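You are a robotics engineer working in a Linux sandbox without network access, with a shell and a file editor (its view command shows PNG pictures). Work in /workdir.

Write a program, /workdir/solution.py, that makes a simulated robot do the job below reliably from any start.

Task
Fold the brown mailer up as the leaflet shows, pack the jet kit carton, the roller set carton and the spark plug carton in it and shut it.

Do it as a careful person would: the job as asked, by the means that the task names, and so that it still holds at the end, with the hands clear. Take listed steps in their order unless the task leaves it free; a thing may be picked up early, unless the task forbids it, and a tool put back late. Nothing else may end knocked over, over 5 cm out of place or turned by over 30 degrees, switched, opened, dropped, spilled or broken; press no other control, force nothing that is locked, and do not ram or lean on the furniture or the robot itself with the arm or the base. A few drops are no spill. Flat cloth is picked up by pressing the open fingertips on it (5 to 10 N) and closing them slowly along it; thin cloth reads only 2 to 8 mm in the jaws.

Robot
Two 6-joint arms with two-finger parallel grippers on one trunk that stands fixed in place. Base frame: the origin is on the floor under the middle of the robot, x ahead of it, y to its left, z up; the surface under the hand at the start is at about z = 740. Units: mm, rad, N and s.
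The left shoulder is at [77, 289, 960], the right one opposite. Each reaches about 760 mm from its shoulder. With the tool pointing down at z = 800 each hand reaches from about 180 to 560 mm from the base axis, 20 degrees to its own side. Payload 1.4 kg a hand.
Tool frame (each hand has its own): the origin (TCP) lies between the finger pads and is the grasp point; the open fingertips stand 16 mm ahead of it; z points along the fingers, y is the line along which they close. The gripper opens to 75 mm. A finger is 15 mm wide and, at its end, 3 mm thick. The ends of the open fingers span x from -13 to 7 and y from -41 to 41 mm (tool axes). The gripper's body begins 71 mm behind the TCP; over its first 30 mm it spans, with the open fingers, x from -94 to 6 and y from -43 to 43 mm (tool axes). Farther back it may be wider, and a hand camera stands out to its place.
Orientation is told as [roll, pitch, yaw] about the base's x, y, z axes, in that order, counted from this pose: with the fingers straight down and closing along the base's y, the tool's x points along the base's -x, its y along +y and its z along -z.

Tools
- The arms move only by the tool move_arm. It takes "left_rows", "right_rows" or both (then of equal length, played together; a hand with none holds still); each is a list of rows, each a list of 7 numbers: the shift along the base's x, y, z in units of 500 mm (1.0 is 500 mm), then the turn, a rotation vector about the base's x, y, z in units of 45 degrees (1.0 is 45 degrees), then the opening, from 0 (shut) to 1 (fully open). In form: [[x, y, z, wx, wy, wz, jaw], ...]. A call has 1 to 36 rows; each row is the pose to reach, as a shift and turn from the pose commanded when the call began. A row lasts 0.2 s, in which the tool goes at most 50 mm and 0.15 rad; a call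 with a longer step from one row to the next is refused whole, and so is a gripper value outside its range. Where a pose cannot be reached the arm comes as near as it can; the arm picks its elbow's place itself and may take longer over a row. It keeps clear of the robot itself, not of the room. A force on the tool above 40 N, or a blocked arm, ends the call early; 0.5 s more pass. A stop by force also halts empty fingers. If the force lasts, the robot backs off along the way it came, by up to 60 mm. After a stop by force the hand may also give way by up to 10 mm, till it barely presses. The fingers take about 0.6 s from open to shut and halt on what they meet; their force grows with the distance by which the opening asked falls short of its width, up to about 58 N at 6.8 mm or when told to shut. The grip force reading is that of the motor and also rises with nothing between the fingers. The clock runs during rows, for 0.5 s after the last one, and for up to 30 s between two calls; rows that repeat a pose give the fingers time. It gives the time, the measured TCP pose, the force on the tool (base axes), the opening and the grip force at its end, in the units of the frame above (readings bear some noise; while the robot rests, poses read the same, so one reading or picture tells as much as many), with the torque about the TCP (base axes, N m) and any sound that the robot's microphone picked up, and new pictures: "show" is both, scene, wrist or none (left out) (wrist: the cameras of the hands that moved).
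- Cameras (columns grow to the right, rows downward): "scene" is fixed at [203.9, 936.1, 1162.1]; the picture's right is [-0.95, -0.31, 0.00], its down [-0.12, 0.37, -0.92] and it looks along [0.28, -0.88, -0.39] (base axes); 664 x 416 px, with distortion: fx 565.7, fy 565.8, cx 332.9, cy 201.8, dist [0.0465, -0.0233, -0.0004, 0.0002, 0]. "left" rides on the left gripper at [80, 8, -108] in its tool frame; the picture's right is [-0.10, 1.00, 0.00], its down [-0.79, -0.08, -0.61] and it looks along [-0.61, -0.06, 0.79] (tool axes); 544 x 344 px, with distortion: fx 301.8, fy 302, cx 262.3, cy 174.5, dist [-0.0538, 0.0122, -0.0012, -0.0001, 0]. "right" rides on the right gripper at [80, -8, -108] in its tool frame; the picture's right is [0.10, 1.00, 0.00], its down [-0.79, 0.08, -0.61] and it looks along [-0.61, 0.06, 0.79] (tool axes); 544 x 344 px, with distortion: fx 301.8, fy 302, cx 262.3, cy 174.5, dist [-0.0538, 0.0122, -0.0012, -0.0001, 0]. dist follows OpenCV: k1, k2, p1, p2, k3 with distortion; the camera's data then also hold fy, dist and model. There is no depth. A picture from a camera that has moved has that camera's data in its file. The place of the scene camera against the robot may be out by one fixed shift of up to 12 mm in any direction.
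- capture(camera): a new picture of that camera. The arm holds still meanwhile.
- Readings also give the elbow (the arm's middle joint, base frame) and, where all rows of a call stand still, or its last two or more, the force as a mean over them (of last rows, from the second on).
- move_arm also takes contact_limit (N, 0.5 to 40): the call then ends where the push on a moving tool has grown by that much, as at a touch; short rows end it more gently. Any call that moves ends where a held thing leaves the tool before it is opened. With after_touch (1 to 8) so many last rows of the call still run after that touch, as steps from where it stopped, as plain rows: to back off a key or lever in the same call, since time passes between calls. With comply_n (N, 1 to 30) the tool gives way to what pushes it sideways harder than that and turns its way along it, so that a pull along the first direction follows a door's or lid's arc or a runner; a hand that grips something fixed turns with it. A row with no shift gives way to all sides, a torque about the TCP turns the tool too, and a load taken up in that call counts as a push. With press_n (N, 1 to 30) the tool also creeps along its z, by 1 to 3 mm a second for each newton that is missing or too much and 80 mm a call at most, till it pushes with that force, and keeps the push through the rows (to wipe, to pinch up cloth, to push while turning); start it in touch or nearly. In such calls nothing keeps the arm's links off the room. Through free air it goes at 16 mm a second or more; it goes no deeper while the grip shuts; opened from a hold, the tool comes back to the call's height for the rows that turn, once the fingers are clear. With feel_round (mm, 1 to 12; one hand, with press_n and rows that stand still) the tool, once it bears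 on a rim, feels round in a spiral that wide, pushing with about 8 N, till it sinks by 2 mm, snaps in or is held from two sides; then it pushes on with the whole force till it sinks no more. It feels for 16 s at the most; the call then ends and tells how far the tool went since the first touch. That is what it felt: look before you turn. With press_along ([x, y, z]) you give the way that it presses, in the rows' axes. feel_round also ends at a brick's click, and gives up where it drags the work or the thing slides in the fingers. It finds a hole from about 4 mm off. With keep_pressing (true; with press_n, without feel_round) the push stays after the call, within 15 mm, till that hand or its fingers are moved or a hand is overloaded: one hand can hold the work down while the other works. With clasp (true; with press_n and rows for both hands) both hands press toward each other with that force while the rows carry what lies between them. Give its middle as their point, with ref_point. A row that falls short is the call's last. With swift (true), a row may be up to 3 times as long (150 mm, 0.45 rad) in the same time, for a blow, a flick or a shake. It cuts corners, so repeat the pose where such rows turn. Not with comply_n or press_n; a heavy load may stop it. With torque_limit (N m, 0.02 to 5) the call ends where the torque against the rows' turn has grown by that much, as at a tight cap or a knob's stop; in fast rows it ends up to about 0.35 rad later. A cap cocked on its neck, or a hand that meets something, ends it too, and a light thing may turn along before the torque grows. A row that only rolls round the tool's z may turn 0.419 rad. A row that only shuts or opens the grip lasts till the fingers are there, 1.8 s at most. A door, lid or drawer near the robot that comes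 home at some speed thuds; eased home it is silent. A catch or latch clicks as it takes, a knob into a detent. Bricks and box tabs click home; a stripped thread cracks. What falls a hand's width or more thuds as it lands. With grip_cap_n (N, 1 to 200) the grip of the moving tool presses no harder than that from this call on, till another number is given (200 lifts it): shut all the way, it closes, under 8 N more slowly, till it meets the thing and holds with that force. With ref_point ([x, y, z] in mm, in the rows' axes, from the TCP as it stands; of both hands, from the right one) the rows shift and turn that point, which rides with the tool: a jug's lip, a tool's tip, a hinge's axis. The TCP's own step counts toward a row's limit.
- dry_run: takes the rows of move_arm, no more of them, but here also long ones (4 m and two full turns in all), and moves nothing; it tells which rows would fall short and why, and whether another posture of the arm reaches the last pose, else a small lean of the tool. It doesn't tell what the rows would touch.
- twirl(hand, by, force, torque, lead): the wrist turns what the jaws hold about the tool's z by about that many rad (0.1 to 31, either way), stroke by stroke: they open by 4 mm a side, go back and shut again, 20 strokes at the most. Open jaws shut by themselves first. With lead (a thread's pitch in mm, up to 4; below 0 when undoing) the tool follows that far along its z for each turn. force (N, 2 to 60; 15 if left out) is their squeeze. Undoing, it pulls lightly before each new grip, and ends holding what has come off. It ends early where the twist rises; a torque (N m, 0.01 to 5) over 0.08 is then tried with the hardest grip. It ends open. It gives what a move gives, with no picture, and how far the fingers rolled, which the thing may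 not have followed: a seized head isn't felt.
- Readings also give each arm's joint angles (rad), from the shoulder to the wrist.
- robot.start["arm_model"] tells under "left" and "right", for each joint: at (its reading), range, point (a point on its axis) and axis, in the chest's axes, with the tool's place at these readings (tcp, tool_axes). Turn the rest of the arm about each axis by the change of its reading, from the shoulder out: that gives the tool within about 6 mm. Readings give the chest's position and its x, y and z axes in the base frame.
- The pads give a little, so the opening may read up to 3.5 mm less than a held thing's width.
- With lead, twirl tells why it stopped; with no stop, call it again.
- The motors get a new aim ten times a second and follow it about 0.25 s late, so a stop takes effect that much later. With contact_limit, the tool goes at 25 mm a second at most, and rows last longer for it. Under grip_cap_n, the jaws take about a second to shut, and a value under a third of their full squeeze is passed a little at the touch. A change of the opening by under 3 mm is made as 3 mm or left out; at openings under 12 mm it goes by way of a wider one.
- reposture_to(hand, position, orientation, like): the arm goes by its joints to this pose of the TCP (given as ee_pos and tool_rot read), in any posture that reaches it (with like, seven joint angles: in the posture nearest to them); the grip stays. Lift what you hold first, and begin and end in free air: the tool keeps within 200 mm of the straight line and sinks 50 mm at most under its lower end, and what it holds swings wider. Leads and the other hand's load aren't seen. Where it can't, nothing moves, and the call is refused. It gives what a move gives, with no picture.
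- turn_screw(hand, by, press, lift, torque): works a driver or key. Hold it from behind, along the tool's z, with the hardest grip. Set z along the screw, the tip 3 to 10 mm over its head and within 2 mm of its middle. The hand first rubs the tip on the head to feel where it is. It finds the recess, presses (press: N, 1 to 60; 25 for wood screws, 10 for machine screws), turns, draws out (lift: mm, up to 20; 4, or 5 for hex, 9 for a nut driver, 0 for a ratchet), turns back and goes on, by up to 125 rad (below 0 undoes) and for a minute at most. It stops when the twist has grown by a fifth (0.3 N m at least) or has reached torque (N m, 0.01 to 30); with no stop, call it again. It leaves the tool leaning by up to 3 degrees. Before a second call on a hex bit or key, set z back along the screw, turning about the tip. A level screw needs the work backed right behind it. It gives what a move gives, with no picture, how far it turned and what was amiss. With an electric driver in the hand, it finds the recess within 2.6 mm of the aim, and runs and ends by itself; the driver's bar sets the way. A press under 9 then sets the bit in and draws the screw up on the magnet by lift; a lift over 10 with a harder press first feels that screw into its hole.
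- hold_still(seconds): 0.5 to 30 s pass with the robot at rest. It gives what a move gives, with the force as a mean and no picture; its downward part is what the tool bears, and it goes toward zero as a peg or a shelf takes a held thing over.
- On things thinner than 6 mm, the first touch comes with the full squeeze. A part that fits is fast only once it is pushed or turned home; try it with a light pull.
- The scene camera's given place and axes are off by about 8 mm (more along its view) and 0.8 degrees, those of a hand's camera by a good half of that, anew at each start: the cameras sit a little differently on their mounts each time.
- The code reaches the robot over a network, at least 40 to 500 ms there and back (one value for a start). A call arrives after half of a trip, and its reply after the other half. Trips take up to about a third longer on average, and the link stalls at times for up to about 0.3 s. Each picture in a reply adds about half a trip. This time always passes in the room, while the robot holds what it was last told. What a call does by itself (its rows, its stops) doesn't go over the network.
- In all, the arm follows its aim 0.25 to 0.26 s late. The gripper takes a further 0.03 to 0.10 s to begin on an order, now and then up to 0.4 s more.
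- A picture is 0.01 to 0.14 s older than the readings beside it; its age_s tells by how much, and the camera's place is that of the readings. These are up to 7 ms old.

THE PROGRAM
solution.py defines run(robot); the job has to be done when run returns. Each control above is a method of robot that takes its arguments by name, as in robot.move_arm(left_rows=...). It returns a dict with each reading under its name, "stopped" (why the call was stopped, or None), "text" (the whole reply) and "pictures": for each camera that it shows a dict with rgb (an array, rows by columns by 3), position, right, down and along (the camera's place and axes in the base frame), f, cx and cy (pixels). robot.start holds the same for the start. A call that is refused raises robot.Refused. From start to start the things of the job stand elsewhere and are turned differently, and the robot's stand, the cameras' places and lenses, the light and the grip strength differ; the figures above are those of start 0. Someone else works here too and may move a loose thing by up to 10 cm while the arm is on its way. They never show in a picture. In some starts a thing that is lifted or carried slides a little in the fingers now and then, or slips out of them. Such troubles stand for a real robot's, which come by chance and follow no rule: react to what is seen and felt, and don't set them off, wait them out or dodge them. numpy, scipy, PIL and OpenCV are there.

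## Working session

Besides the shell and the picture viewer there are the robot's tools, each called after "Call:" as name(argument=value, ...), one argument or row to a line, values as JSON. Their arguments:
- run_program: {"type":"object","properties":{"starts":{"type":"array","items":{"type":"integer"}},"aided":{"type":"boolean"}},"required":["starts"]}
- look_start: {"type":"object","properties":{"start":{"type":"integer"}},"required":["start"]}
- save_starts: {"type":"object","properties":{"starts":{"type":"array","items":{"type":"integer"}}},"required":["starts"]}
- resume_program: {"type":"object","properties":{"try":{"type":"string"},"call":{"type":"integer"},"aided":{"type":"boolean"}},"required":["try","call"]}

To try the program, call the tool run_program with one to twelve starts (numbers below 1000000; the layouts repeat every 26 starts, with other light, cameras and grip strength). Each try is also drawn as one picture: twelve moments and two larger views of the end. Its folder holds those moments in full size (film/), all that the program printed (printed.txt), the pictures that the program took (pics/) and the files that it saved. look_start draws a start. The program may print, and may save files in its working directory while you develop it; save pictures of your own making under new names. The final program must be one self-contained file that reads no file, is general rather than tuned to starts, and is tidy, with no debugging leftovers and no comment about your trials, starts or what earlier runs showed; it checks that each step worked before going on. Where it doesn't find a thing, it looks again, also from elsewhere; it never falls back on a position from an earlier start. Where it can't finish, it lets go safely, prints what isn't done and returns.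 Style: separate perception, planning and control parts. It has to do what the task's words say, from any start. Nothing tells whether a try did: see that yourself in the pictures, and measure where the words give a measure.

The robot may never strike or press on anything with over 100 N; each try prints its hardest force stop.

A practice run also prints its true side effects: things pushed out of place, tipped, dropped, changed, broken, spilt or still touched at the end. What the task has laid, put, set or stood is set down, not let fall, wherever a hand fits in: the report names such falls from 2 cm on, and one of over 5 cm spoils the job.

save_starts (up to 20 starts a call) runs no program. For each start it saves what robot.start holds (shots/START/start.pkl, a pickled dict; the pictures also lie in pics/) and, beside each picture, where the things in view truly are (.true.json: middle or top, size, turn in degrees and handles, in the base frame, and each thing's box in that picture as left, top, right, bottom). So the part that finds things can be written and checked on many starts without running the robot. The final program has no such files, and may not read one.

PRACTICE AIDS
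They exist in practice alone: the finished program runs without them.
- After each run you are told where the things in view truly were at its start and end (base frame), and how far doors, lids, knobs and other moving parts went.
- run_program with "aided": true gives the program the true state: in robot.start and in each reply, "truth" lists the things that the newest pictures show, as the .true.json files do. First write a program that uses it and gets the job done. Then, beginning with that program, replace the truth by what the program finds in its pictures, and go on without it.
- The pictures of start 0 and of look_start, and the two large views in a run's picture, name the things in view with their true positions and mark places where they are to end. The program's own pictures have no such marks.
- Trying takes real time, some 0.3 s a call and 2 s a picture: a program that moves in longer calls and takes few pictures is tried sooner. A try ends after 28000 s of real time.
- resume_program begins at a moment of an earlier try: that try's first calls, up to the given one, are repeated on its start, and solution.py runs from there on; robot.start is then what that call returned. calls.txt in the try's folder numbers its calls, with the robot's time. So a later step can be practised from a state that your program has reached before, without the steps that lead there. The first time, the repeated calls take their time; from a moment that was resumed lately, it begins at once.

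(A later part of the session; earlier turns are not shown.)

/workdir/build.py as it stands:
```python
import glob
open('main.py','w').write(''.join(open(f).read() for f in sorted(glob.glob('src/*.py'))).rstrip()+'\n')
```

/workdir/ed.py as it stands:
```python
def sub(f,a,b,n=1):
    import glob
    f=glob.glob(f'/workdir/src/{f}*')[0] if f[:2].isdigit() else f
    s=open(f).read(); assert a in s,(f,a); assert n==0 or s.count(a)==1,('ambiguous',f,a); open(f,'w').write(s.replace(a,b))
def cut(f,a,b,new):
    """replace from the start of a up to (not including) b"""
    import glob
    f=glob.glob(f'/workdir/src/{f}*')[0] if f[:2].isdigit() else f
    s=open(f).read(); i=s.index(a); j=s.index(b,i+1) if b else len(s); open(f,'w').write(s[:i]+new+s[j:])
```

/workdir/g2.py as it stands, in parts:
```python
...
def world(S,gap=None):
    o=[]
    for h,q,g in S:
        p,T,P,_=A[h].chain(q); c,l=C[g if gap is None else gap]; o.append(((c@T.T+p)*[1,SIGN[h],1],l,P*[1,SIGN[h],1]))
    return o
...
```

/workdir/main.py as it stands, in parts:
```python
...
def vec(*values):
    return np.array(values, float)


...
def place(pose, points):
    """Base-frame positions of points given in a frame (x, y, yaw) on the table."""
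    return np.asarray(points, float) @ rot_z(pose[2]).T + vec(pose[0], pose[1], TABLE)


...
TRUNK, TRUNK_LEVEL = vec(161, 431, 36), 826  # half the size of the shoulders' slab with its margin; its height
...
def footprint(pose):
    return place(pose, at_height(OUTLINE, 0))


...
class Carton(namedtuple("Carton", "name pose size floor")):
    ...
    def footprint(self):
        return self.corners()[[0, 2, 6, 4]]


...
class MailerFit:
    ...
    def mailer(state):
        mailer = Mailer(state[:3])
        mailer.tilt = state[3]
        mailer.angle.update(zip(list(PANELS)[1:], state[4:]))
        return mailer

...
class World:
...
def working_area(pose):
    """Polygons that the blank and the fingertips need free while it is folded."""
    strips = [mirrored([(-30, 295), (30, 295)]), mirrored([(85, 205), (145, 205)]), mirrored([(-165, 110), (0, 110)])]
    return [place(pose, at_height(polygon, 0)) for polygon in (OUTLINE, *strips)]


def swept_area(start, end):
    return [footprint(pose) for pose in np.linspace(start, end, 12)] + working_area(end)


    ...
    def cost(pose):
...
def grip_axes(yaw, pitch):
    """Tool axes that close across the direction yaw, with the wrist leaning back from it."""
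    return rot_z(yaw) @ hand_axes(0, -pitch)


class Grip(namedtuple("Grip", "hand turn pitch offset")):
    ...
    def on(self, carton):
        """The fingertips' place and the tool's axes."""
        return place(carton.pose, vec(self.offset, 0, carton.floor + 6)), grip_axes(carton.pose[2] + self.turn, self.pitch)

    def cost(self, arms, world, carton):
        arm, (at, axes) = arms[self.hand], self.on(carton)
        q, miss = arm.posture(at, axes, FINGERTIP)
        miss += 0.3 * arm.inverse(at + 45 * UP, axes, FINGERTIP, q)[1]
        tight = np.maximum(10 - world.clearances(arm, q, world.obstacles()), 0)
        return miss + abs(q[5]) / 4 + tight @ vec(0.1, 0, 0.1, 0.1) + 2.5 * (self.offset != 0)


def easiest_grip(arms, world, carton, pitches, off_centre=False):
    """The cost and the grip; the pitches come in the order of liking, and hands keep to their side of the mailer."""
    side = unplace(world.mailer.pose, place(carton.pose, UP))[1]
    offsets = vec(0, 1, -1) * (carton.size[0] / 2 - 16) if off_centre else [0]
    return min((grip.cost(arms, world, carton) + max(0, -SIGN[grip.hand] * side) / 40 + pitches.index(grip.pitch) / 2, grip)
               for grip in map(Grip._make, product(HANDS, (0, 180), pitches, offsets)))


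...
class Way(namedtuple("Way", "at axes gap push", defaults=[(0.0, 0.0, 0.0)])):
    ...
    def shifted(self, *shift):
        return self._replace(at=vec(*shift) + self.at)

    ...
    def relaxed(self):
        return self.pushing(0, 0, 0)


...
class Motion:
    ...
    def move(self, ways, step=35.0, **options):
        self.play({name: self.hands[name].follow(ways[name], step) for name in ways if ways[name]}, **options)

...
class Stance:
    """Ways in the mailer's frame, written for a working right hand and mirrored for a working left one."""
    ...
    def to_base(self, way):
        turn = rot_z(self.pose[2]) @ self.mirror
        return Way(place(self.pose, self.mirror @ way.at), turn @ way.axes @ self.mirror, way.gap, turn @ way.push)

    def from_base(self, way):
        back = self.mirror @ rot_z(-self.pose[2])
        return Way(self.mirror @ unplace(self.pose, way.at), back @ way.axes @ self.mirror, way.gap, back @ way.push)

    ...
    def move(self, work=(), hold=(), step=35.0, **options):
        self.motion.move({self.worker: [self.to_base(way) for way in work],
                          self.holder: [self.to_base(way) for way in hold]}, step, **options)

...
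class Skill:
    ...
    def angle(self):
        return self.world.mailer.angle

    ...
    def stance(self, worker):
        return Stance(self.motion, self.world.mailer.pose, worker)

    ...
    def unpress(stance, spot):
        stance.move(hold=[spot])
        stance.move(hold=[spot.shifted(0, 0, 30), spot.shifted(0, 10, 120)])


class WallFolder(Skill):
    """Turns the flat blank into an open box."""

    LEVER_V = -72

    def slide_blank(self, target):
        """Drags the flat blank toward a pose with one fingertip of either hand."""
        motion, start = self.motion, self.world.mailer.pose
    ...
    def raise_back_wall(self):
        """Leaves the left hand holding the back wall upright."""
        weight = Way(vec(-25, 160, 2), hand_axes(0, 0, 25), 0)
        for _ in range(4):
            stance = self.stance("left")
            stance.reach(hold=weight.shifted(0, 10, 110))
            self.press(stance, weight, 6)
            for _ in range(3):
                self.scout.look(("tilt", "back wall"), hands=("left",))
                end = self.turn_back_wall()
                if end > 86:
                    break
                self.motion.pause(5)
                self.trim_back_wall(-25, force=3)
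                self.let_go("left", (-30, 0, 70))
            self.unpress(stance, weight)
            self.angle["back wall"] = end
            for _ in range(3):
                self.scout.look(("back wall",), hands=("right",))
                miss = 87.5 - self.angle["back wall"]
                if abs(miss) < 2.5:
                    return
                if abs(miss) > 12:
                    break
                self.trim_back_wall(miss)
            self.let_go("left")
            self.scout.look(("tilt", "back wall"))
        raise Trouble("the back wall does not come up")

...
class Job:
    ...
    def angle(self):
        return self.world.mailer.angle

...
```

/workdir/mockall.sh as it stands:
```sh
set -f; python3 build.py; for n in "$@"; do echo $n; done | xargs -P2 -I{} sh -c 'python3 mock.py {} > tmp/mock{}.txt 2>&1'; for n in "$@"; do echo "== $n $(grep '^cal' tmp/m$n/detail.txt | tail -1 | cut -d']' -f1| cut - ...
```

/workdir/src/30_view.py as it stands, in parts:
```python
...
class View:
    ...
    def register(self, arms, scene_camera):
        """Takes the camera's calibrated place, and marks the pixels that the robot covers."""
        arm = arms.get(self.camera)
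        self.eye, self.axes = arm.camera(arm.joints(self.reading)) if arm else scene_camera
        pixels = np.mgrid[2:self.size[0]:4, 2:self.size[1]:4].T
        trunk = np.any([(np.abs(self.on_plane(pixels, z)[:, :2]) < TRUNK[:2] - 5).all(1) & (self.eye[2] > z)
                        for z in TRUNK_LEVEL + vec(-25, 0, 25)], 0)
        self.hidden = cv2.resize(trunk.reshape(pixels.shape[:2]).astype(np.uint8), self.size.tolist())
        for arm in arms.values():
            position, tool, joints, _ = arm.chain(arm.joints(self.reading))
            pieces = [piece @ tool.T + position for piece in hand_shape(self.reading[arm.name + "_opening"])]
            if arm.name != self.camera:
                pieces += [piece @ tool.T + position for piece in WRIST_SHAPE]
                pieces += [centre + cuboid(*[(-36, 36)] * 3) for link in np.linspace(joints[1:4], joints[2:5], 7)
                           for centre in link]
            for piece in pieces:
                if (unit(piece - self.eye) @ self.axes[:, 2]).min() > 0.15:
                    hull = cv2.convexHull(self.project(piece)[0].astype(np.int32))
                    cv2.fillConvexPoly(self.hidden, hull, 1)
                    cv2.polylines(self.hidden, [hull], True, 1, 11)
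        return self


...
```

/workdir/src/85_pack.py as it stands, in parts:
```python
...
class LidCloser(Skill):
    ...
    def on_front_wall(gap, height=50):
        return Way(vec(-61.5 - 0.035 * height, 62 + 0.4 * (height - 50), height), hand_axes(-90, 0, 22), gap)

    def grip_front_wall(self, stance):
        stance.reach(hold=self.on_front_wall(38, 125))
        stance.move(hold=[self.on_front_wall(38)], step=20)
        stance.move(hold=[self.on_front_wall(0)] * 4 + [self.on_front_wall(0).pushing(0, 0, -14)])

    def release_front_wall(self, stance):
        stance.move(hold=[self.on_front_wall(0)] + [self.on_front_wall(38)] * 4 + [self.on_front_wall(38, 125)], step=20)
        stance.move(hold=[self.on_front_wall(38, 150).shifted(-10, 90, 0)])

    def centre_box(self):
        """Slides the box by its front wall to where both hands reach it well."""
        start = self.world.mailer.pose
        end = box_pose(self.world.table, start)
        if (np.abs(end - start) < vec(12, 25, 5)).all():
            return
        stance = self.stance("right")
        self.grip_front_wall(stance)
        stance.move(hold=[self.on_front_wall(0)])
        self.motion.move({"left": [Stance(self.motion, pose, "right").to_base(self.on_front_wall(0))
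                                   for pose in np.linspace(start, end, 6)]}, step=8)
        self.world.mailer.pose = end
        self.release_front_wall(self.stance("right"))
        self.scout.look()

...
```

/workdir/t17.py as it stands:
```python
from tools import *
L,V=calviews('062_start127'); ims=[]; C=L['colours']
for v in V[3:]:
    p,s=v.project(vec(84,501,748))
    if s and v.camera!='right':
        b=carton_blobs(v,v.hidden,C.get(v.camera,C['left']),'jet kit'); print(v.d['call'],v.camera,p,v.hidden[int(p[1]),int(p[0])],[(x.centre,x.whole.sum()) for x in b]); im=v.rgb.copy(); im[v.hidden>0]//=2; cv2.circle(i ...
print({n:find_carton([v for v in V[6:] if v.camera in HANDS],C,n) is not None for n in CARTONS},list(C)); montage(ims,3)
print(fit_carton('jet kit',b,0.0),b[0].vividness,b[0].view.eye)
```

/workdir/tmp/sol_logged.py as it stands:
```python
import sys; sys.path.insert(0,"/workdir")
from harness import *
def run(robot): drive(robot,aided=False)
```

```bash
cd /workdir && cat src/35_table.py; sed -n 1,100p src/25_things.py | grep -n -A22 'CartonKind\|^CARTONS' | head -50
```

```text
def table_colour(views, pose):
    """The log colour of the table round the flat blank."""
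    flat, normals = border_samples(cv2.convexHull(OUTLINE.astype(np.float32))[:, 0], 8.0)
    ring = place(pose, at_height(flat + 20 * normals, 0))
    samples = []
    for view in views:
        pixels, seen = view.project(ring)
        samples += list(pick(view.log_colour(1.5), pixels)[seen & (pick(view.hidden, pixels) == 0)])
    return np.median(samples, 0) if samples else vec(4.6, 4.7, 4.7)


def relative_colour(view, table, blur):
    """Hue (degrees), saturation and log brightness, all counted from the table's colour."""
    colour = view.log_colour(blur) - table.astype(np.float32)
    red, yellow = colour[..., 0] - colour[..., 1], colour[..., 1] - colour[..., 2]
    return np.degrees(np.arctan2(yellow, red)), np.hypot(red, yellow), colour[..., 1]


def bare_table(saturation, brightness):
    """Pixels of the table's colour, and sheens that join them without an edge."""
    plain = (saturation < 0.05) & (np.abs(brightness) < 0.45)
    smooth = (saturation < 0.07) & (brightness > 0) & (np.hypot(*np.gradient(brightness)) < 0.015)
    labels = cv2.connectedComponents(smooth.astype(np.uint8), connectivity=4)[1]
    share = np.bincount(labels.ravel(), plain.ravel()) / np.maximum(np.bincount(labels.ravel()), 1)
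    return plain | smooth & (share[labels] > 0.25)


class TableMap:
    """Which parts of the table are seen to be free, what stands on it, and where its front edge runs."""

    CELL, REACH, CENTRE = 5.0, 750.0, vec(350, 0)

    def __init__(self, views, colours, footprints):
        self.grid = table_grid(self.CENTRE, self.REACH, self.CELL)
        votes, counts = np.zeros((2,) + self.grid.shape[:2])
        for view in views:
            _, saturation, brightness = relative_colour(view, colours[view.camera], 2.0)
            pixels, seen = view.project(self.grid)
            seen &= (pick(view.hidden, pixels) == 0) & (unit(view.eye - self.grid)[..., 2] > 0.35)
            votes += seen * pick(bare_table(saturation, brightness).astype(np.float32), pixels)
            counts += seen * np.where(pick(brightness, pixels) < -0.3, 0.2, 1)
        free = ((votes > 0.4 * counts) | (self.distances(footprints) < 20)).astype(np.uint8)
        for operation in (cv2.MORPH_CLOSE, cv2.MORPH_OPEN):
            free = cv2.morphologyEx(free, operation, cv2.getStructuringElement(cv2.MORPH_ELLIPSE, (9, 9)))
        border = max(cv2.findContours(free, cv2.RETR_EXTERNAL, cv2.CHAIN_APPROX_NONE)[0], key=cv2.contourArea)
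        free = cv2.fillPoly(np.zeros_like(free), [border], 1)
        self.inward, self.edge = self.front_edge(self.grid[border[:, 0, 1], border[:, 0, 0], :2])
        beyond = self.distances([cv2.convexHull(np.vstack(footprints)[:, :2].astype(np.float32))[:, 0]]) > 30
        blocked = ((free == 0) & (counts >= 1) & beyond & (self.depth(self.grid) > 80)).astype(np.uint8)
        blocked = cv2.morphologyEx(blocked, cv2.MORPH_OPEN, np.ones((5, 5)))
        self.room = self.inset(1 - blocked)
        self.support = self.inset(free)

    @staticmethod
    def front_edge(border):
        """The line facing the robot along which most of the free area's border runs."""
        best = (-1, None, None)
        for angle in range(-60, 61):
            inward = vec(cosd(angle), sind(angle))
            depths = np.sort(border @ inward)
            near = np.searchsorted(depths, depths + 15) - np.arange(len(depths))
            k = np.argmax(near - 0.5 * np.arange(len(depths)))
            if near[k] - 0.5 * k > best[0]:
                best = (near[k] - 0.5 * k, inward, depths[k] + 7)
        return best[1:]

    def depth(self, points):
        """How far points lie behind the front edge."""
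        return points[..., :2] @ self.inward - self.edge

    def cells(self, points):
        return (np.asarray(points)[..., 1::-1] - self.CENTRE[::-1] + self.REACH) / self.CELL

    def read(self, layer, points):
        return pick(layer, self.cells(points))

    def distances(self, polygons):
        """A layer with the distance to the nearest of the polygons."""
        outside = np.ones(self.grid.shape[:2], np.uint8)
        for polygon in polygons:
            cv2.fillPoly(outside, [np.round(self.cells(polygon)).astype(np.int32)], 0)
        return self.inset(outside)

    def inset(self, mask):
        return np.minimum(cv2.distanceTransform(mask, cv2.DIST_L2, 5), len(mask)) * self.CELL


Blob = namedtuple("Blob", "view centre vividness extents whole")
COMPASS = np.array([(cosd(angle), sind(angle)) for angle in range(0, 360, 10)])


def carton_blobs(view, hidden, table, name):
    """Patches of a carton's colour: their extents all round, and which of those nothing cuts off."""
    kind = CARTONS[name]
    hue, saturation, brightness = relative_colour(view, table, 1.0)
    strength = saturation * (hue > kind.hues[0]) * (hue < kind.hues[1])
    strength *= (brightness > -1.3) & (hidden == 0)
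    mask = cv2.morphologyEx((strength > kind.saturation).astype(np.uint8), cv2.MORPH_OPEN, np.ones((3, 3)))
    strength *= cv2.dilate(mask, np.ones((5, 5)))
    count, labels = cv2.connectedComponents(cv2.dilate(mask, np.ones((9, 9))))
    cut = cv2.dilate(np.pad(hidden[1:-1, 1:-1], 1, constant_values=1), np.ones((7, 7)))
    blobs = []
    for label in np.nonzero(np.bincount(labels[mask > 0], minlength=count) > 40)[0]:
        patch = strength * (labels == label)
        pale, vivid = np.percentile(patch[patch > kind.saturation], (30, 70))
        pixels = np.argwhere(patch > max(kind.saturation, min(0.65 * pale, 0.45 * vivid)))[:, ::-1]
        hull = cv2.convexHull(pixels.astype(np.int32))[:, 0]
        shadow = view.on_plane(hull, TABLE + 12)[:, :2].astype(np.float32)
        if vivid > 1.6 * kind.saturation and 400 < cv2.contourArea(shadow) < 12000:
            reach = hull @ COMPASS.T
            farthest = hull[reach.argmax(0)]
            blobs.append(Blob(view, (shadow.min(0) + shadow.max(0)) / 2, vivid, reach.max(0),
                              cut[farthest[:, 1], farthest[:, 0]] == 0))
    return blobs


def fit_carton(name, blobs, floor):
    """The carton that best fits patches of its colour, and the mean miss in mm."""
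    def misses(pose, size):
        corners = Carton(name, pose, size, floor).corners()
        rows = []
        for blob in blobs:
            excess = (blob.view.project(corners)[0] @ COMPASS.T).max(0) - blob.extents
            scale = np.linalg.norm(blob.view.eye - corners.mean(0)) / blob.view.focal[0]
            rows.append(scale * np.where(blob.whole, excess, np.minimum(excess, 0)))
        return np.concatenate(rows)

    a, b, c = CARTONS[name].size
    fits = []
    for size, doubt in (((a, b, c), 1.0), ((a, c, b), 1.5), ((b, c, a), 2.0)):
        yaw = min(range(0, 180, 15), key=lambda turn: np.std(misses(np.r_[blobs[0].centre, turn], size)))
        fit = least_squares(misses, np.r_[blobs[0].centre, yaw], args=(size,), loss="soft_l1", ftol=1e-3)
        miss = np.abs(fit.fun).sum() / sum(blob.whole.sum() for blob in blobs)
        fits.append((Carton(name, fit.x, size, floor), miss * doubt))
    return min(fits, key=lambda fit: fit[1])


def find_carton(views, colours, name, floor=0.0):
    """The carton as the views show it; None if they do not show it well enough."""
    blobs = [blob for view in views for blob in carton_blobs(view, view.hidden, colours[view.camera], name)]
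    blobs.sort(key=lambda blob: np.linalg.norm(blob.view.eye[:2] - blob.centre) - 15 * blob.whole.sum())
    best, best_score = None, 0.0
    while blobs and blobs[0].whole.sum() >= 16:
        near = [np.linalg.norm(blob.centre - blobs[0].centre) < 45 for blob in blobs]
        group = [blob for blob, member in zip(blobs, near) if member]
        blobs = [blob for blob, member in zip(blobs, near) if not member]
        carton, miss = fit_carton(name, [b for b in group if b.view.camera == group[0].view.camera][:2], floor)
        score = min(len(group), 3) * (5.5 - miss) * group[0].vividness ** 2
        if score > best_score:
            best, best_score = carton, score
    return best


def find_packed(views, colours, name, pose):
    """The carton as it is seen through the mouth of the box; None if it is not in there."""
    blobs = []
    for view in views:
        mouth = view.project(place(pose, at_height(mirrored([(-59, 94), (59, 94)]), 74)))[0]
        hidden = view.hidden | cv2.fillConvexPoly(np.ones_like(view.hidden), mouth.astype(np.int32), 0)
        blobs += sorted(carton_blobs(view, hidden, colours[view.camera], name), key=lambda blob: blob.vividness)[-1:]
    return fit_carton(name, blobs, CARD)[0] if any(blob.whole.any() for blob in blobs) else None


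83:CartonKind = namedtuple("CartonKind", "size hues saturation slot")
84:CARTONS = {"jet kit": CartonKind((70, 46, 17), (105, 175), 0.17, 1),
85:           "roller set": CartonKind((62, 44, 19), (-160, -90), 0.22, -1),
86:           "spark plug": CartonKind((84, 24, 21), (63, 100), 0.27, 0)}
87-
88-
89-class Carton(namedtuple("Carton", "name pose size floor")):
90-    """A carton whose first side runs along the pose's yaw, on a floor that high above the table."""
91-
92-    def corners(self):
93-        length, width, height = self.size
94-        return place(self.pose, cuboid((-length / 2, length / 2), (-width / 2, width / 2),
95-                                       (self.floor, self.floor + height)))
96-
97-    def footprint(self):
98-        return self.corners()[[0, 2, 6, 4]]
99-
100-
```

```bash
cd /workdir && python3 build.py && python3 t17.py
```

```text
7 scene [240.  122.1] 1 []
9 scene [240.  122.1] 1 []
21 left [516.  283.8] 1 []
23 left [507.1 113.4] 1 []
50 left [276.1  91.1] 0 [(array([ 87.6, 512.4], dtype=float32), np.int64(36))]
{'jet kit': False, 'roller set': True, 'spark plug': True} ['scene', 'left', 'right']
(Carton(name='jet kit', pose=array([ 86.9, 517. ,  -6.4]), size=(70, 46, 17), floor=0.0), np.float64(6.429628532160185)) 0.48652666807174677 [ 107.3  306.9 1077.5]
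```

View /workdir/tmp/a.png

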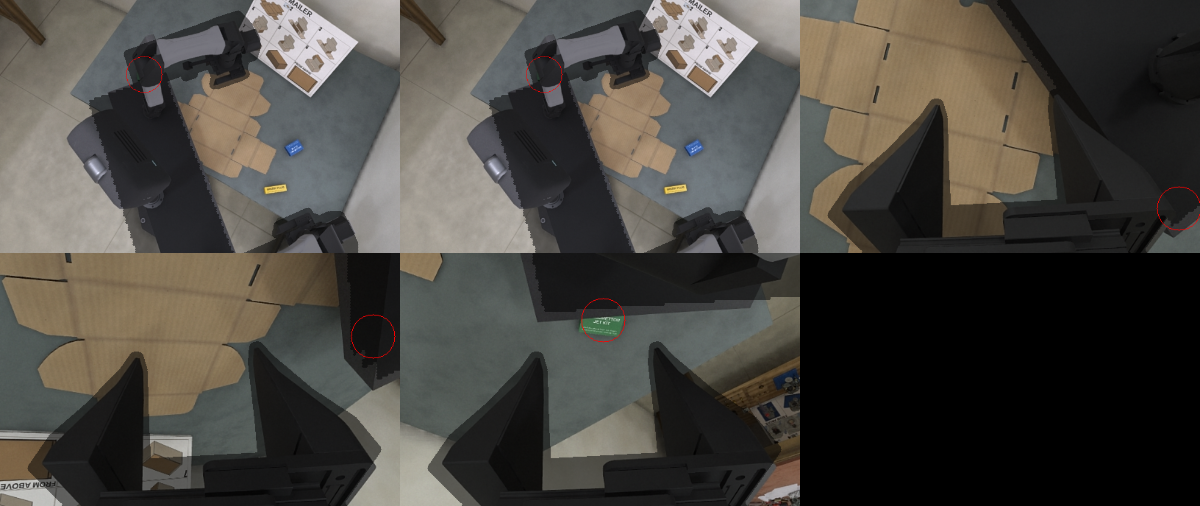

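```bash
cd /workdir && cat > tmp/e.py <<'E'
import sys; sys.path.insert(0,'/workdir')
from ed import *
sub('30','< TRUNK[:2] - 5)','< TRUNK[:2] + [-5, 8])')
sub('30','vec(-25, 0, 25)], 0)','vec(-30, 0, 36)], 0)')
E
python3 tmp/e.py; python3 build.py; python3 t17.py | tail -3; time (SKIP='crease_front_ear.*arms' sh mockall.sh 5 10 23 3 14 24)
```

```text
50 left [276.1  91.1] 1 [(array([ 89.2, 518.1], dtype=float32), np.int64(19))]
{'jet kit': True, 'roller set': True, 'spark plug': True} ['scene', 'left', 'right']
(Carton(name='jet kit', pose=array([ 87.5, 498.1, 168.6]), size=(70, 46, 17), floor=0.0), np.float64(0.8298446538949933)) 0.4981235921382903 [ 107.3  306.9 1077.5]
== 5 [391.2 -30.    4.  g9 TROUBLE 12 pack the spark plug carton the hand missed the spark plug carton
== 10 [396.8 -90.    8.1 g5 ALL DONE slide_blank:1704 arms 9 crease_front_ear:1818 l ik -12 turn_back_wall:1841 l ik -3 pick_up:1988 r trunk 7 pick_up:1998 r trunk 5 pick_up:1999 r trunk 5 carrying:2010 r trunk 5 crease_wing:2170 l ik -12; r ik -7 crease_wing:2171 l ik -13 crease_wing:2174 l ik -13 crease_wing:2175 l ik -5 crease_wing:2168 r ik -13 views_from:1534 r tuck 11
== 23 [384.5   0.1  -0.  g5 ALL DONE views_from:1534 l trunk 4; l tuck 8 pick_up:1998 l trunk 5 pick_up:1999 l trunk 5
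== 3 [384.9   0.    0.  g4 ALL DONE pick_up:1988 r trunk 7 pick_up:1998 r trunk 8 pick_up:1999 r trunk 8 carrying:2010 r trunk 8 views_from:1534 l tuck 8
== 14 [385.1  29.9   0.  g3 ALL DONE views_from:1534 l tuck 8
== 24 [384.7  30.   -0.  g4 ALL DONE views_from:1534 l tuck 8
real	1m57.589s
user	3m32.978s
sys	0m2.144s
```

```bash
cd /workdir && grep -v '^ look\|^agree\|err' tmp/m5/detail.txt | sed -n 1,40p | cut -c1-200; cat mock.py
```

```text
# 0 find the mailer and the cartons call 0 t 0.0
cal [ 421.3 -208.3  -65.9] [ 422. -209.  -66.] miss 0.18 [17] {'left': 0, 'right': 0}
# 1 bring the blank within reach call 52 t 82.20000000000002
grip jet kit Grip(hand='right', turn=0, pitch=45, offset=np.float64(0.0)) 45
cal [391.2 -30.    4. ] [392. -30.   4.] miss 0.16 [17, 18] {'left': 0, 'right': 0}
# 2 fold up the front wall call 117 t 202.6
# 3 fold in the left back ear call 161 t 315.1999999999999
# 4 fold in the right back ear call 178 t 354.1999999999998
# 5 fold in the left front ear call 195 t 393.19999999999976
# 6 fold in the right front ear call 217 t 439.99999999999966
# 7 fold up the back wall call 239 t 486.59999999999957
# 8 roll the right side wall call 264 t 533.1999999999996
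# 9 roll the left side wall call 303 t 617.5999999999995
# 10 pack the jet kit carton call 344 t 706.7999999999992
grip jet kit Grip(hand='right', turn=180, pitch=30, offset=0) 45
packed [ 0.2 40.9  1. ] Carton(name='jet kit', pose=array([388.4,  10.8,   4. ]), size=(70, 46, 17), floor=3.0)
# 11 pack the roller set carton call 361 t 736.3999999999993
grip roller set Grip(hand='right', turn=180, pitch=30, offset=0) 43
packed [  0.4 -31.8   1. ] Carton(name='roller set', pose=array([393.8, -61.7,   3.4]), size=(62, 44, 19), floor=3.0)
# 12 pack the spark plug carton call 378 t 764.7999999999995
grip spark plug Grip(hand='right', turn=180, pitch=0, offset=np.float64(-26.0)) 2
RETRY the hand missed the spark plug carton
grip spark plug Grip(hand='right', turn=180, pitch=0, offset=np.float64(-26.0)) 2
RETRY the hand missed the spark plug carton
grip spark plug Grip(hand='right', turn=180, pitch=0, offset=np.float64(-26.0)) 2
RETRY the hand missed the spark plug carton
grip spark plug Grip(hand='right', turn=180, pitch=0, offset=np.float64(-26.0)) 2
RETRY the hand missed the spark plug carton
grip spark plug Grip(hand='right', turn=180, pitch=0, offset=np.float64(-26.0)) 2
RETRY the hand missed the spark plug carton
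grip spark plug Grip(hand='right', turn=180, pitch=0, offset=np.float64(-26.0)) 2
RETRY the hand missed the spark plug carton
Traceback (most recent call last):
  File "/workdir/harness.py", line 86, in drive
    OPT['step']=name; say('#',i,name,'call',spy.calls,'t',spy.last.get('time')); job.attempt(step)
                                                                                 ~~~~~~~~~~~^^^^^^
  File "/workdir/main.py", line 2375, in attempt
    return step()
  File "/workdir/main.py", line 2343, in pack
    self.packer.pack(name)
"""kinematics-only stand-in that draws a flat blank and the cartons, fakes the folds and checks clearances: python3 mock.py START [UPTO]"""
import sys,pickle,os,json,copy
sys.path.insert(0,'/workdir')
import harness as H
from main import *
import main as M; del print
from scipy.spatial import ConvexHull,cKDTree
_S={}
def handpts(gap,h):
    k=(round(gap/5)*5,h)
    if k not in _S:
        cy=8*SIGN[h]; out=[]; rg=np.random.default_rng(0)
        for P in hand_shape(k[0])+[cuboid((-78,-10),(-34,34),(-101,-215)),cuboid((-10,85),(cy-6,cy+6),(-117,-128)),cuboid((72,102),(cy-14,cy+14),(-105,-136))]:
            out+=list(P)
            for t in ConvexHull(P).simplices:
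                a,b,c=P[t]; out+=list(rg.dirichlet([.5]*3,int(np.linalg.norm(np.cross(b-a,c-a))/120))@P[t])
        _S[k]=np.array(out)
    return _S[k]
EQ={n:ConvexHull(p.shape).equations for n,p in PANELS.items()}
class Mock:
    class Refused(Exception): pass
    def __init__(s,n):
        s.start=pickle.load(open(f'shots/{n}/start.pkl','rb')); s.r=dict(s.start); s.A={h:Arm(s.start,h) for h in HANDS}; s.c={h:a.read_pose(s.start) for h,a in s.A.items()}; s.n=0
        for a in s.A.values(): a.nominal.MARGIN=(0,0)
        T={t['name']:t for c in('scene','left','right') for t in json.load(open(f'shots/{n}/pics/000_{c}.true.json'))['things']}
        T.setdefault('spark plug carton',dict(centre=[330,-330],yaw=20)); T.setdefault('jet kit carton',dict(centre=[330,450],yaw=70)); m=T['brown mailer']; s.m=Mailer(vec(*m['centre'][:2],wrap(m['yaw']+90)))
        s.C={k:Carton(k,vec(*T[k+' carton']['centre'][:2],T[k+' carton']['yaw']),v.size,0.) for k,v in CARTONS.items()}; s.held={}; s.warn={}
        s.start['truth']=s.truth(); s.start['pictures']={c:s.capture(c)['pictures'][c] for c in CAMERAS}
    def truth(s):
        F=s.m.frames()
        return [dict(name='brown mailer',centre=[*s.m.pose[:2],741],yaw=s.m.pose[2]-90,tilt=s.m.tilt)]+[dict(name=n,now=a,pivot=F[n][0]@vec(*H.pivot(n),1.5)+F[n][1]) for n,a in s.m.angle.items() if n!='base']
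    def note(s,what,d):
        k=(H.where(),what); s.warn[k]=min(s.warn.get(k,99),round(d))
    def check(s,q,gap,moving):
        free=any(f.name=='swing' for f in H.traceback.extract_stack()); X={}
        for h,a in s.A.items():
            p,R=a.forward(q[h]); L=handpts(gap[h],h); X[h]=L@R.T+p
            if h not in moving: continue
            if a.trunk_clearance(q[h])<float(os.environ.get('TR',8)): s.note(h[0]+' trunk',a.trunk_clearance(q[h]))
            Y=X[h] if free else X[h][L[:,2]<-25]
            if free and Y[:,2].min()<TABLE+15: s.note(h[0]+' table',Y[:,2].min()-TABLE)
            if free:
                for n,(Q,t) in s.m.frames().items():
                    x=(Y-t)@Q; d=np.hypot(np.maximum((x[:,:2]@EQ[n][:,:2].T+EQ[n][:,2]).max(1),0),x[:,2]-1.5).min()-1.5
                    if d<12: s.note(h[0]+' '+n,d)
        d=arm_clearance(s.A["left"],q["left"],s.A["right"],q["right"])
        if d<12: s.note('arms',d)
    def move_arm(s,left_rows=None,right_rows=None,**kw):
        r=dict(s.r); r['text']=''; r['stopped']=None; s.n+=1; r['heard']='click' if kw.get('grip_cap_n')==5 else None; R_={h:w for h,w in(('left',left_rows),('right',right_rows)) if w}
        assert len({len(w) for w in R_.values()})==1; N=len(left_rows or right_rows); assert 1<=N<=36
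        q={h:np.array(r[h+'_joint angles'])[Arm.JOINTS] for h in HANDS}; gap={h:r[h+'_opening'] for h in HANDS}; c0=dict(s.c)
        for i in range(N):
            for h,rows in R_.items():
                w=rows[i]; p=c0[h][0]+500*np.array(w[:3]); R=rot(np.array(w[3:6])*np.pi/4)@c0[h][1]
                assert np.linalg.norm(p-s.c[h][0])<=50 and np.linalg.norm(rotvec(R@s.c[h][1].T))<=.15 and 0<=w[6]<=1
                q[h],e=s.A[h].nominal.descend(p,R,np.zeros(3),q[h]); s.c[h]=(p,R); gap[h]=75*w[6]
                if e>3: s.note(h[0]+' ROBOT-IK',-e)
            if i%2 or i==N-1: s.check({h:x+s.A[h].error(x) for h,x in q.items()},gap,R_)
        for h in R_:
            p,R=s.c[h]; r[h+'_ee_pos']=p; r[h+'_tool_rot']=Rotation.from_matrix(R@DOWNWARD).as_euler('xyz'); r[h+'_joint angles']=np.insert(q[h],2,0); tip=p+16*R[:,2]
            for k,c in s.C.items():
                if h not in s.held and gap[h]<1 and 'grip_cap_n' in kw and np.linalg.norm(tip-place(c.pose,6*UP))<15: s.held[h]=k
            if h in s.held:
                c=s.C[s.held[h]]; s.C[c.name]=c._replace(pose=vec(*tip[:2],np.degrees(np.arctan2(R[1,1],R[0,1]))-90))
                if gap[h]>c.size[1]: del s.held[h]
                else: gap[h]=c.size[1]-1
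            r[h+'_opening']=max(gap[h],2)
        r['time']+=.8+.2*N; r['truth']=s.truth(); s.r=r; return r
    def capture(s,camera):
        p=dict(s.start['pictures'][camera]); v=View(camera,dict(s.r,pictures={camera:p}))
        if camera!='scene': v.eye,v.axes=s.A[camera].camera(s.A[camera].joints(s.r))
        im=np.full_like(p['rgb'],40)
        def fill(P,col,hull=False):
            P=np.vstack([np.linspace(a,b,8) for a,b in zip(P,np.roll(P,-1,0))]); P=P[(P-v.eye)@v.axes[:,2]>10]
            if len(P)>2: x=(np.clip(v.project(P)[0],-3000,3000)*16).astype('i4'); cv2.fillPoly(im,[cv2.convexHull(x) if hull else x],col,cv2.LINE_AA,4)
        px=np.mgrid[0:im.shape[1]:4,0:im.shape[0]:4].T; G=v.on_plane(px,TABLE).reshape(px.shape[:2]+(3,))
        im[cv2.resize(((G[...,:2]@s.edge[:2]>s.edge[2])&(np.abs(G[...,:2]).max(-1)<900)).astype('u1'),im.shape[1::-1])>0]=110
        fill(place(s.m.pose,at_height(OUTLINE,3)),(170,140,100))
        for c,col in zip(s.C.values(),[(70,125,80),(50,85,170),(200,170,30)]): fill(c.corners(),col,True)
        p['rgb']=im; return dict(s.r,pictures={camera:p},truth=s.truth(),text='')
    def hold_still(s,seconds): s.r['time']+=seconds; return s.r
    edge=vec(1,0,190)
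def fake(cls,name,f):
    @H.patch(cls,name)
    def _(old,self,*a,**k):
        r=old(self,*a,**k); x=f(*a); assert name!='roll_side_wall' or old(self,*a,creased=True)
        if x: m.m.angle.update(x); A=m.m.angle; m.m.tilt=A['back wall']*(A['back wall']<35)
        return r
@H.patch(Hand,'follow')
def _(old,s,ways,step):
    rows=[]
    for w in ways:
        rows+=old(s,[w],step)
        if s.miss>2: m.note(s.arm.name[0]+' ik',-s.miss)
    return rows
fake(WallFolder,'slide_blank',lambda *a:setattr(m.m,'pose',H.OPT['job'].world.mailer.pose.copy()))
fake(WallFolder,'start_front_wall',lambda:{'front wall':50,'back wall':13})
fake(WallFolder,'crease_front_wall',lambda t:{'front wall':87})
fake(WallFolder,'crease_back_ear',lambda s,t:{s+' back ear':90})
fake(WallFolder,'crease_front_ear',lambda s,t:{s+' front ear':85})
fake(WallFolder,'turn_back_wall',lambda:{'back wall':min(88,m.m.angle['back wall']+61)})
fake(WallFolder,'trim_back_wall',lambda c:{'back wall':30 if c<-20 else 88})
fake(WallFolder,'start_side_wall',lambda s:{s+' outer wall':25})
fake(WallFolder,'roll_side_wall',lambda s,*a:{s+' outer wall':90,s+' wall top':90,s+' inner wall':90})
fake(LidCloser,'crease_tuck',lambda t:{'tuck':59})
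fake(LidCloser,'crease_wing',lambda s,t:{s+' wing':95})
LidCloser.check_hold=lambda *a:None
fake(LidCloser,'crease_lid',lambda t:{'lid':15})
fake(LidCloser,'release_front_wall',lambda *a:setattr(m.m,'pose',H.OPT['job'].world.mailer.pose.copy()))
fake(LidCloser,'shut',lambda:{'tuck':89,'lid':91})
if __name__=='__main__':
    n=int(sys.argv[1]); Mock.edge={5:vec(.87,-.5,270),10:vec(.76,-.65,310),23:vec(.85,.52,150)}.get(n,Mock.edge)
    if os.environ.get('POSE'): M.working_pose=lambda *a:vec(*eval(os.environ['POSE']))
    m=Mock(n); os.makedirs(f'tmp/m{n}',exist_ok=True); os.chdir(f'tmp/m{n}'); os.system('rm -f *')
    H.drive(m,aided=True,upto=int(sys.argv[2]) if len(sys.argv)>2 else 99); os.system('rm -f *.pkl')
    by={}
    for (w,what),d in m.warn.items(): by.setdefault(w,[]).append(f'{what} {d}')
    for w,x in by.items(): print(' ',w,'; '.join(x))
```

```bash
cd /workdir && sed -i 's/place(c.pose,6\*UP))<15/place(c.pose,6*UP))<30/' mock.py && SKIP='crease_front_ear.*arms' sh mockall.sh 5 10; cat tmp/mock10.txt | tail -8; POSE=350,75,-8 SKIP='crease_front_ear.*arms' sh mockall.sh 14 &  sleep 3; POSE=353,-27,7 python3 mock.py 24 | cut -c1-200; wait
```

```text
== 5 [391.2 -30.    4.  g5 ALL DONE crease_wing:2171 l ik -3 crease_wing:2174 l ik -3 crease_wing:2168 r ik -5 views_from:1534 l tuck 8
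== 10 [396.8 -90.    8.1 g5 ALL DONE slide_blank:1704 arms 9 crease_front_ear:1818 l ik -12 turn_back_wall:1841 l ik -3 pick_up:1988 r trunk 7 pick_up:1998 r trunk 5 pick_up:1999 r trunk 5 carrying:2010 r trunk 5 crease_wing:2170 l ik -12; r ik -7 crease_wing:2171 l ik -13 crease_wing:2174 l ik -13 crease_wing:2175 l ik -5 crease_wing:2168 r ik -13 views_from:1534 r tuck 11
  pick_up:1999 r trunk 5
  carrying:2010 r trunk 5
  crease_wing:2170 l ik -12; r ik -7
  crease_wing:2171 l ik -13
  crease_wing:2174 l ik -13
  crease_wing:2175 l ik -5
  crease_wing:2168 r ik -13
  views_from:1534 r tuck 11
== 14 [349.4  74.7  -8.  g3 ALL DONE lever:1729 l trunk 5; l ik -8 lever:1722 l ik -7; l trunk 5 lever:1723 l ik -4; l trunk 1 start_front_wall:1739 l trunk 5 crease_front_wall:1763 l ik -18; l trunk 5 crease_front_wall:1764 l ik -11 crease_front_wall:1769 l trunk 5 crease_front_ear:1818 r ik -24; r trunk 4 start_side_wall:1914 r trunk 6 start_side_wall:1916 r trunk 7 roll_side_wall:1954 r ik -15; r trunk 5 roll_side_wall:1955 r ik -14; r trunk 5 roll_side_wall:1964 r trunk -9 roll_side_wall:196
ALL DONE
t 1045.0000000000007 calls 533 cpu 36 MB 210
  lever:1729 r trunk 5; r ik -6
  lever:1722 r ik -4; r trunk 5
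  lever:1723 r trunk 1
  start_front_wall:1739 r trunk 6
  crease_front_wall:1763 r ik -17; r trunk 5
  crease_front_wall:1764 r ik -9
  crease_front_ear:1818 l ik -17; l trunk 4
  crease_front_ear:1823 l ik -8; arms -6
  crease_front_ear:1826 arms 8
  roll_side_wall:1954 l ik -11; l trunk 5
  roll_side_wall:1955 l ik -10; l trunk 5
  roll_side_wall:1964 l trunk -6
  roll_side_wall:1965 l trunk 3
  views_from:1534 l tuck 8
```

```bash
cd /workdir && sed -n '1818p;1954,1955p;1964,1965p' main.py | cut -c1-130; cat tmp/mock14.txt | tail -5; for s in 118 154; do grep '^cal' runs/062_start$s/detail.txt; done; for s in 106 113 128; do grep '^cal' runs/061_start$s/detail.txt | tail -1; done; cat t12.py | head -30
```

```text
        stance.move([ready], [on_wall(tilt, wall, 38)], step=20)
        stance.move([ready], step=25)
        stance.move(path, step=12)
                stance.move([astride(16, 0, lean)] * 2 + [astride(9, 0, lean).pushing(0, -1.5, -12)] * 2, grip_cap_n=5)
                stance.move([astride(9, 14, lean).pushing(0, -1.5, -3)] * 3)
  grip_side_wall:1896 r trunk 1
  start_side_wall:1915 r trunk -4
  start_side_wall:1917 r trunk -8
  let_go:1860 r trunk 1
  views_from:1534 l tuck 7
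cal [303.2  60.7 -25.5] [301.9  61.7 -25.5] miss 0.37 [16] {'left': 2, 'right': 2}
cal [349.6  75.6  -8.3] [348.7  76.2  -8.3] miss 0.31 [16, 18] {'left': 2, 'right': 2}
cal [322.3  21.4  34.5] [322.   21.   34.6] miss 0.32 [16] {'left': 2, 'right': 2}
cal [353.2 -27.5   6.7] [353.  -27.2   6.8] miss 0.35 [16, 18] {'left': 2, 'right': 2}
cal [356.6  37.9   1.9] [359.6  36.9   2.1] miss 0.42 [17, 18] {'left': 2, 'right': 2}
cal [363.7 -25.4   0.5] [363.3 -23.9   0.4] miss 0.39 [16, 18] {'left': 2, 'right': 2}
cal [322.7  20.4  34.5] [322.1  21.1  34.6] miss 0.29 [17] {'left': 2, 'right': 2}
from tools import *
ims=[]
for r in [x for p in sys.argv[1:] for x in runs(p)]:
    s=pickle.loads(pickle.load(open(f'runs/{r}/states.pkl','rb'))[0]['job']); w=s.world
    V=[v.register(s.scout.arms,None) for v in views(r) if v.camera in HANDS and v.d['tag'].startswith('find')][4:]
    t=TableMap(V,s.scout.colours,[c.footprint() for c in w.cartons.values()]+[footprint(w.mailer.pose)])
    print(r,working_pose(t,w.cartons.values()),working_pose(w.table,w.cartons.values()),t.edge,w.table.edge)
    ims.append(np.dstack([(w.table.support>0)*200,(t.support>0)*200,(t.room>0)*200]).astype('u1')[::-1,::-1][20:220])
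montage(ims,3)
```

```bash
cd /workdir && cat > tmp/e.py <<'E'
import sys; sys.path.insert(0,'/workdir')
from ed import *
sub('50','''def swept_area(start, end):
    return [footprint(pose) for pose in np.linspace(start, end, 12)] + working_area(end)
''','''def roomy_pose(pose):
    """Where the mailer leaves the hands room before the trunk, once its lid is off the table."""
    return pose if pose[0] > BEST_POSE[0] - 14 else vec(BEST_POSE[0], pose[1], 0)


def swept_area(start, end):
    return [footprint(pose) for pose in np.linspace(start, end, 12)] + working_area(end) + working_area(roomy_pose(end))
''')
sub('80','''        stance.move(hold=[spot.shifted(0, 0, 30), spot.shifted(0, 10, 120)])
''','''        stance.move(hold=[spot.shifted(0, 0, 30), spot.shifted(0, 10, 120)])

    def slide_box(self, name, end):
        """Slides the mailer to a pose with the hand that grips it."""
        grip = self.stance(name).from_base(self.motion.hands[name].goal)
        self.motion.move({name: [Stance(self.motion, pose, name).to_base(grip.relaxed())
                                 for pose in np.linspace(self.world.mailer.pose, end, 6)]}, step=8)
        self.world.mailer.pose = end
        self.stance(name).move([grip.relaxed(), grip])
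''')
sub('80','''            self.angle["back wall"] = end
''','''            self.angle["back wall"] = end
            self.slide_box("left", roomy_pose(self.world.mailer.pose))
''')
cut('85','''        stance = self.stance("right")
        self.grip_front_wall(stance)
        stance.move(hold=[self.on_front_wall(0)])
''','''        self.release_front_wall(self.stance("right"))''','''        self.grip_front_wall(self.stance("right"))
        self.slide_box("left", end)
''')
sub('50','''        return place(carton.pose, vec(self.offset, 0, carton.floor + 6)), grip_axes(carton.pose[2] + self.turn, self.pitch)''','''        return (place(carton.pose, vec(self.offset, 0, carton.floor + 6)),
                grip_axes(carton.pose[2] + self.turn, self.pitch))''')
sub('50','''    return min((grip.cost(arms, world, carton) + max(0, -SIGN[grip.hand] * side) / 40 + pitches.index(grip.pitch) / 2, grip)
               for grip in''','''    return min((grip.cost(arms, world, carton) + max(0, -SIGN[grip.hand] * side) / 40
                + pitches.index(grip.pitch) / 2, grip)
               for grip in''')
E
python3 tmp/e.py; grep -n -A14 'def centre_box' src/85_pack.py;  POSE=350,75,-8 SKIP='crease_front_ear.*arms' sh mockall.sh 14 24; tail -5 tmp/mock14.txt
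```

```text
120:    def centre_box(self):
121-        """Slides the box by its front wall to where both hands reach it well."""
122-        start = self.world.mailer.pose
123-        end = box_pose(self.world.table, start)
124-        if (np.abs(end - start) < vec(12, 25, 5)).all():
125-            return
126-        self.grip_front_wall(self.stance("right"))
127-        self.slide_box("left", end)
128-        self.release_front_wall(self.stance("right"))
129-        self.scout.look()
130-
131-    def lid_stance(self):
132-        """The left hand holds the box, unless its side wall stands beyond the table's edge."""
133-        supported = self.world.table.depth(place(self.world.mailer.pose, vec(-10, 103, 0))) > 15
134-        return self.stance("right" if supported else "left")
== 14 [349.4  74.7  -8.  g3 ALL DONE lever:1744 l trunk 5; l ik -8 lever:1737 l ik -7; l trunk 5 lever:1738 l ik -4; l trunk 1 start_front_wall:1754 l trunk 5 crease_front_wall:1778 l ik -18; l trunk 5 crease_front_wall:1779 l ik -11 crease_front_wall:1784 l trunk 5 crease_front_ear:1833 r ik -24; r trunk 4 start_side_wall:1930 r trunk 6 start_side_wall:1932 r trunk 7 roll_side_wall:1970 r ik -15; r trunk 5 roll_side_wall:1971 r ik -14; r trunk 5 roll_side_wall:1980 r trunk -9 roll_side_wall:198
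== 24 [349.1  74.7  -8.  g4 ALL DONE lever:1744 l trunk 5; l ik -8 lever:1737 l ik -7; l trunk 5 lever:1738 l ik -4; l trunk 1 start_front_wall:1754 l trunk 5 crease_front_wall:1778 l ik -18; l trunk 5 crease_front_wall:1779 l ik -11 crease_front_wall:1784 l trunk 5 crease_front_ear:1833 r ik -24; r trunk 4 start_side_wall:1930 r trunk 5 start_side_wall:1932 r trunk 7 roll_side_wall:1970 r ik -15; r trunk 5 roll_side_wall:1971 r ik -15; r trunk 5 roll_side_wall:1980 r trunk -9 roll_side_wall:198
  grip_side_wall:1912 r trunk 1
  start_side_wall:1931 r trunk -4
  start_side_wall:1933 r trunk -8
  let_go:1875 r trunk 1
  views_from:1541 l tuck 7
```

```bash
cd /workdir && cat > tmp/e.py <<'E'
import sys; sys.path.insert(0,'/workdir')
from ed import *
sub('80','''        """Slides the mailer to a pose with the hand that grips it."""
''','''        """Slides the mailer to a pose with the hand that grips it."""
        if np.allclose(end, self.world.mailer.pose):
            return
''')
E
python3 tmp/e.py; sed -i "s/^fake(LidCloser,'release_front_wall'.*/fake(Skill,'slide_box',lambda *a:setattr(m.m,'pose',H.OPT['job'].world.mailer.pose.copy()))/" mock.py;  POSE=350,75,-8 SKIP='crease_front_ear.*arms' sh mockall.sh 14 24 >/dev/null; tail -6 tmp/mock14.txt; head -1 tmp/mock24.txt; cp tmp/sol_logged.py solution.py
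```

```text
  crease_front_wall:1781 l ik -11
  crease_front_wall:1786 l trunk 5
  crease_front_ear:1840 arms -7; r ik -16
  crease_front_ear:1843 arms 7
  crease_front_ear:1835 r ik -24; r trunk 4
  views_from:1541 l tuck 7
ALL DONE
```

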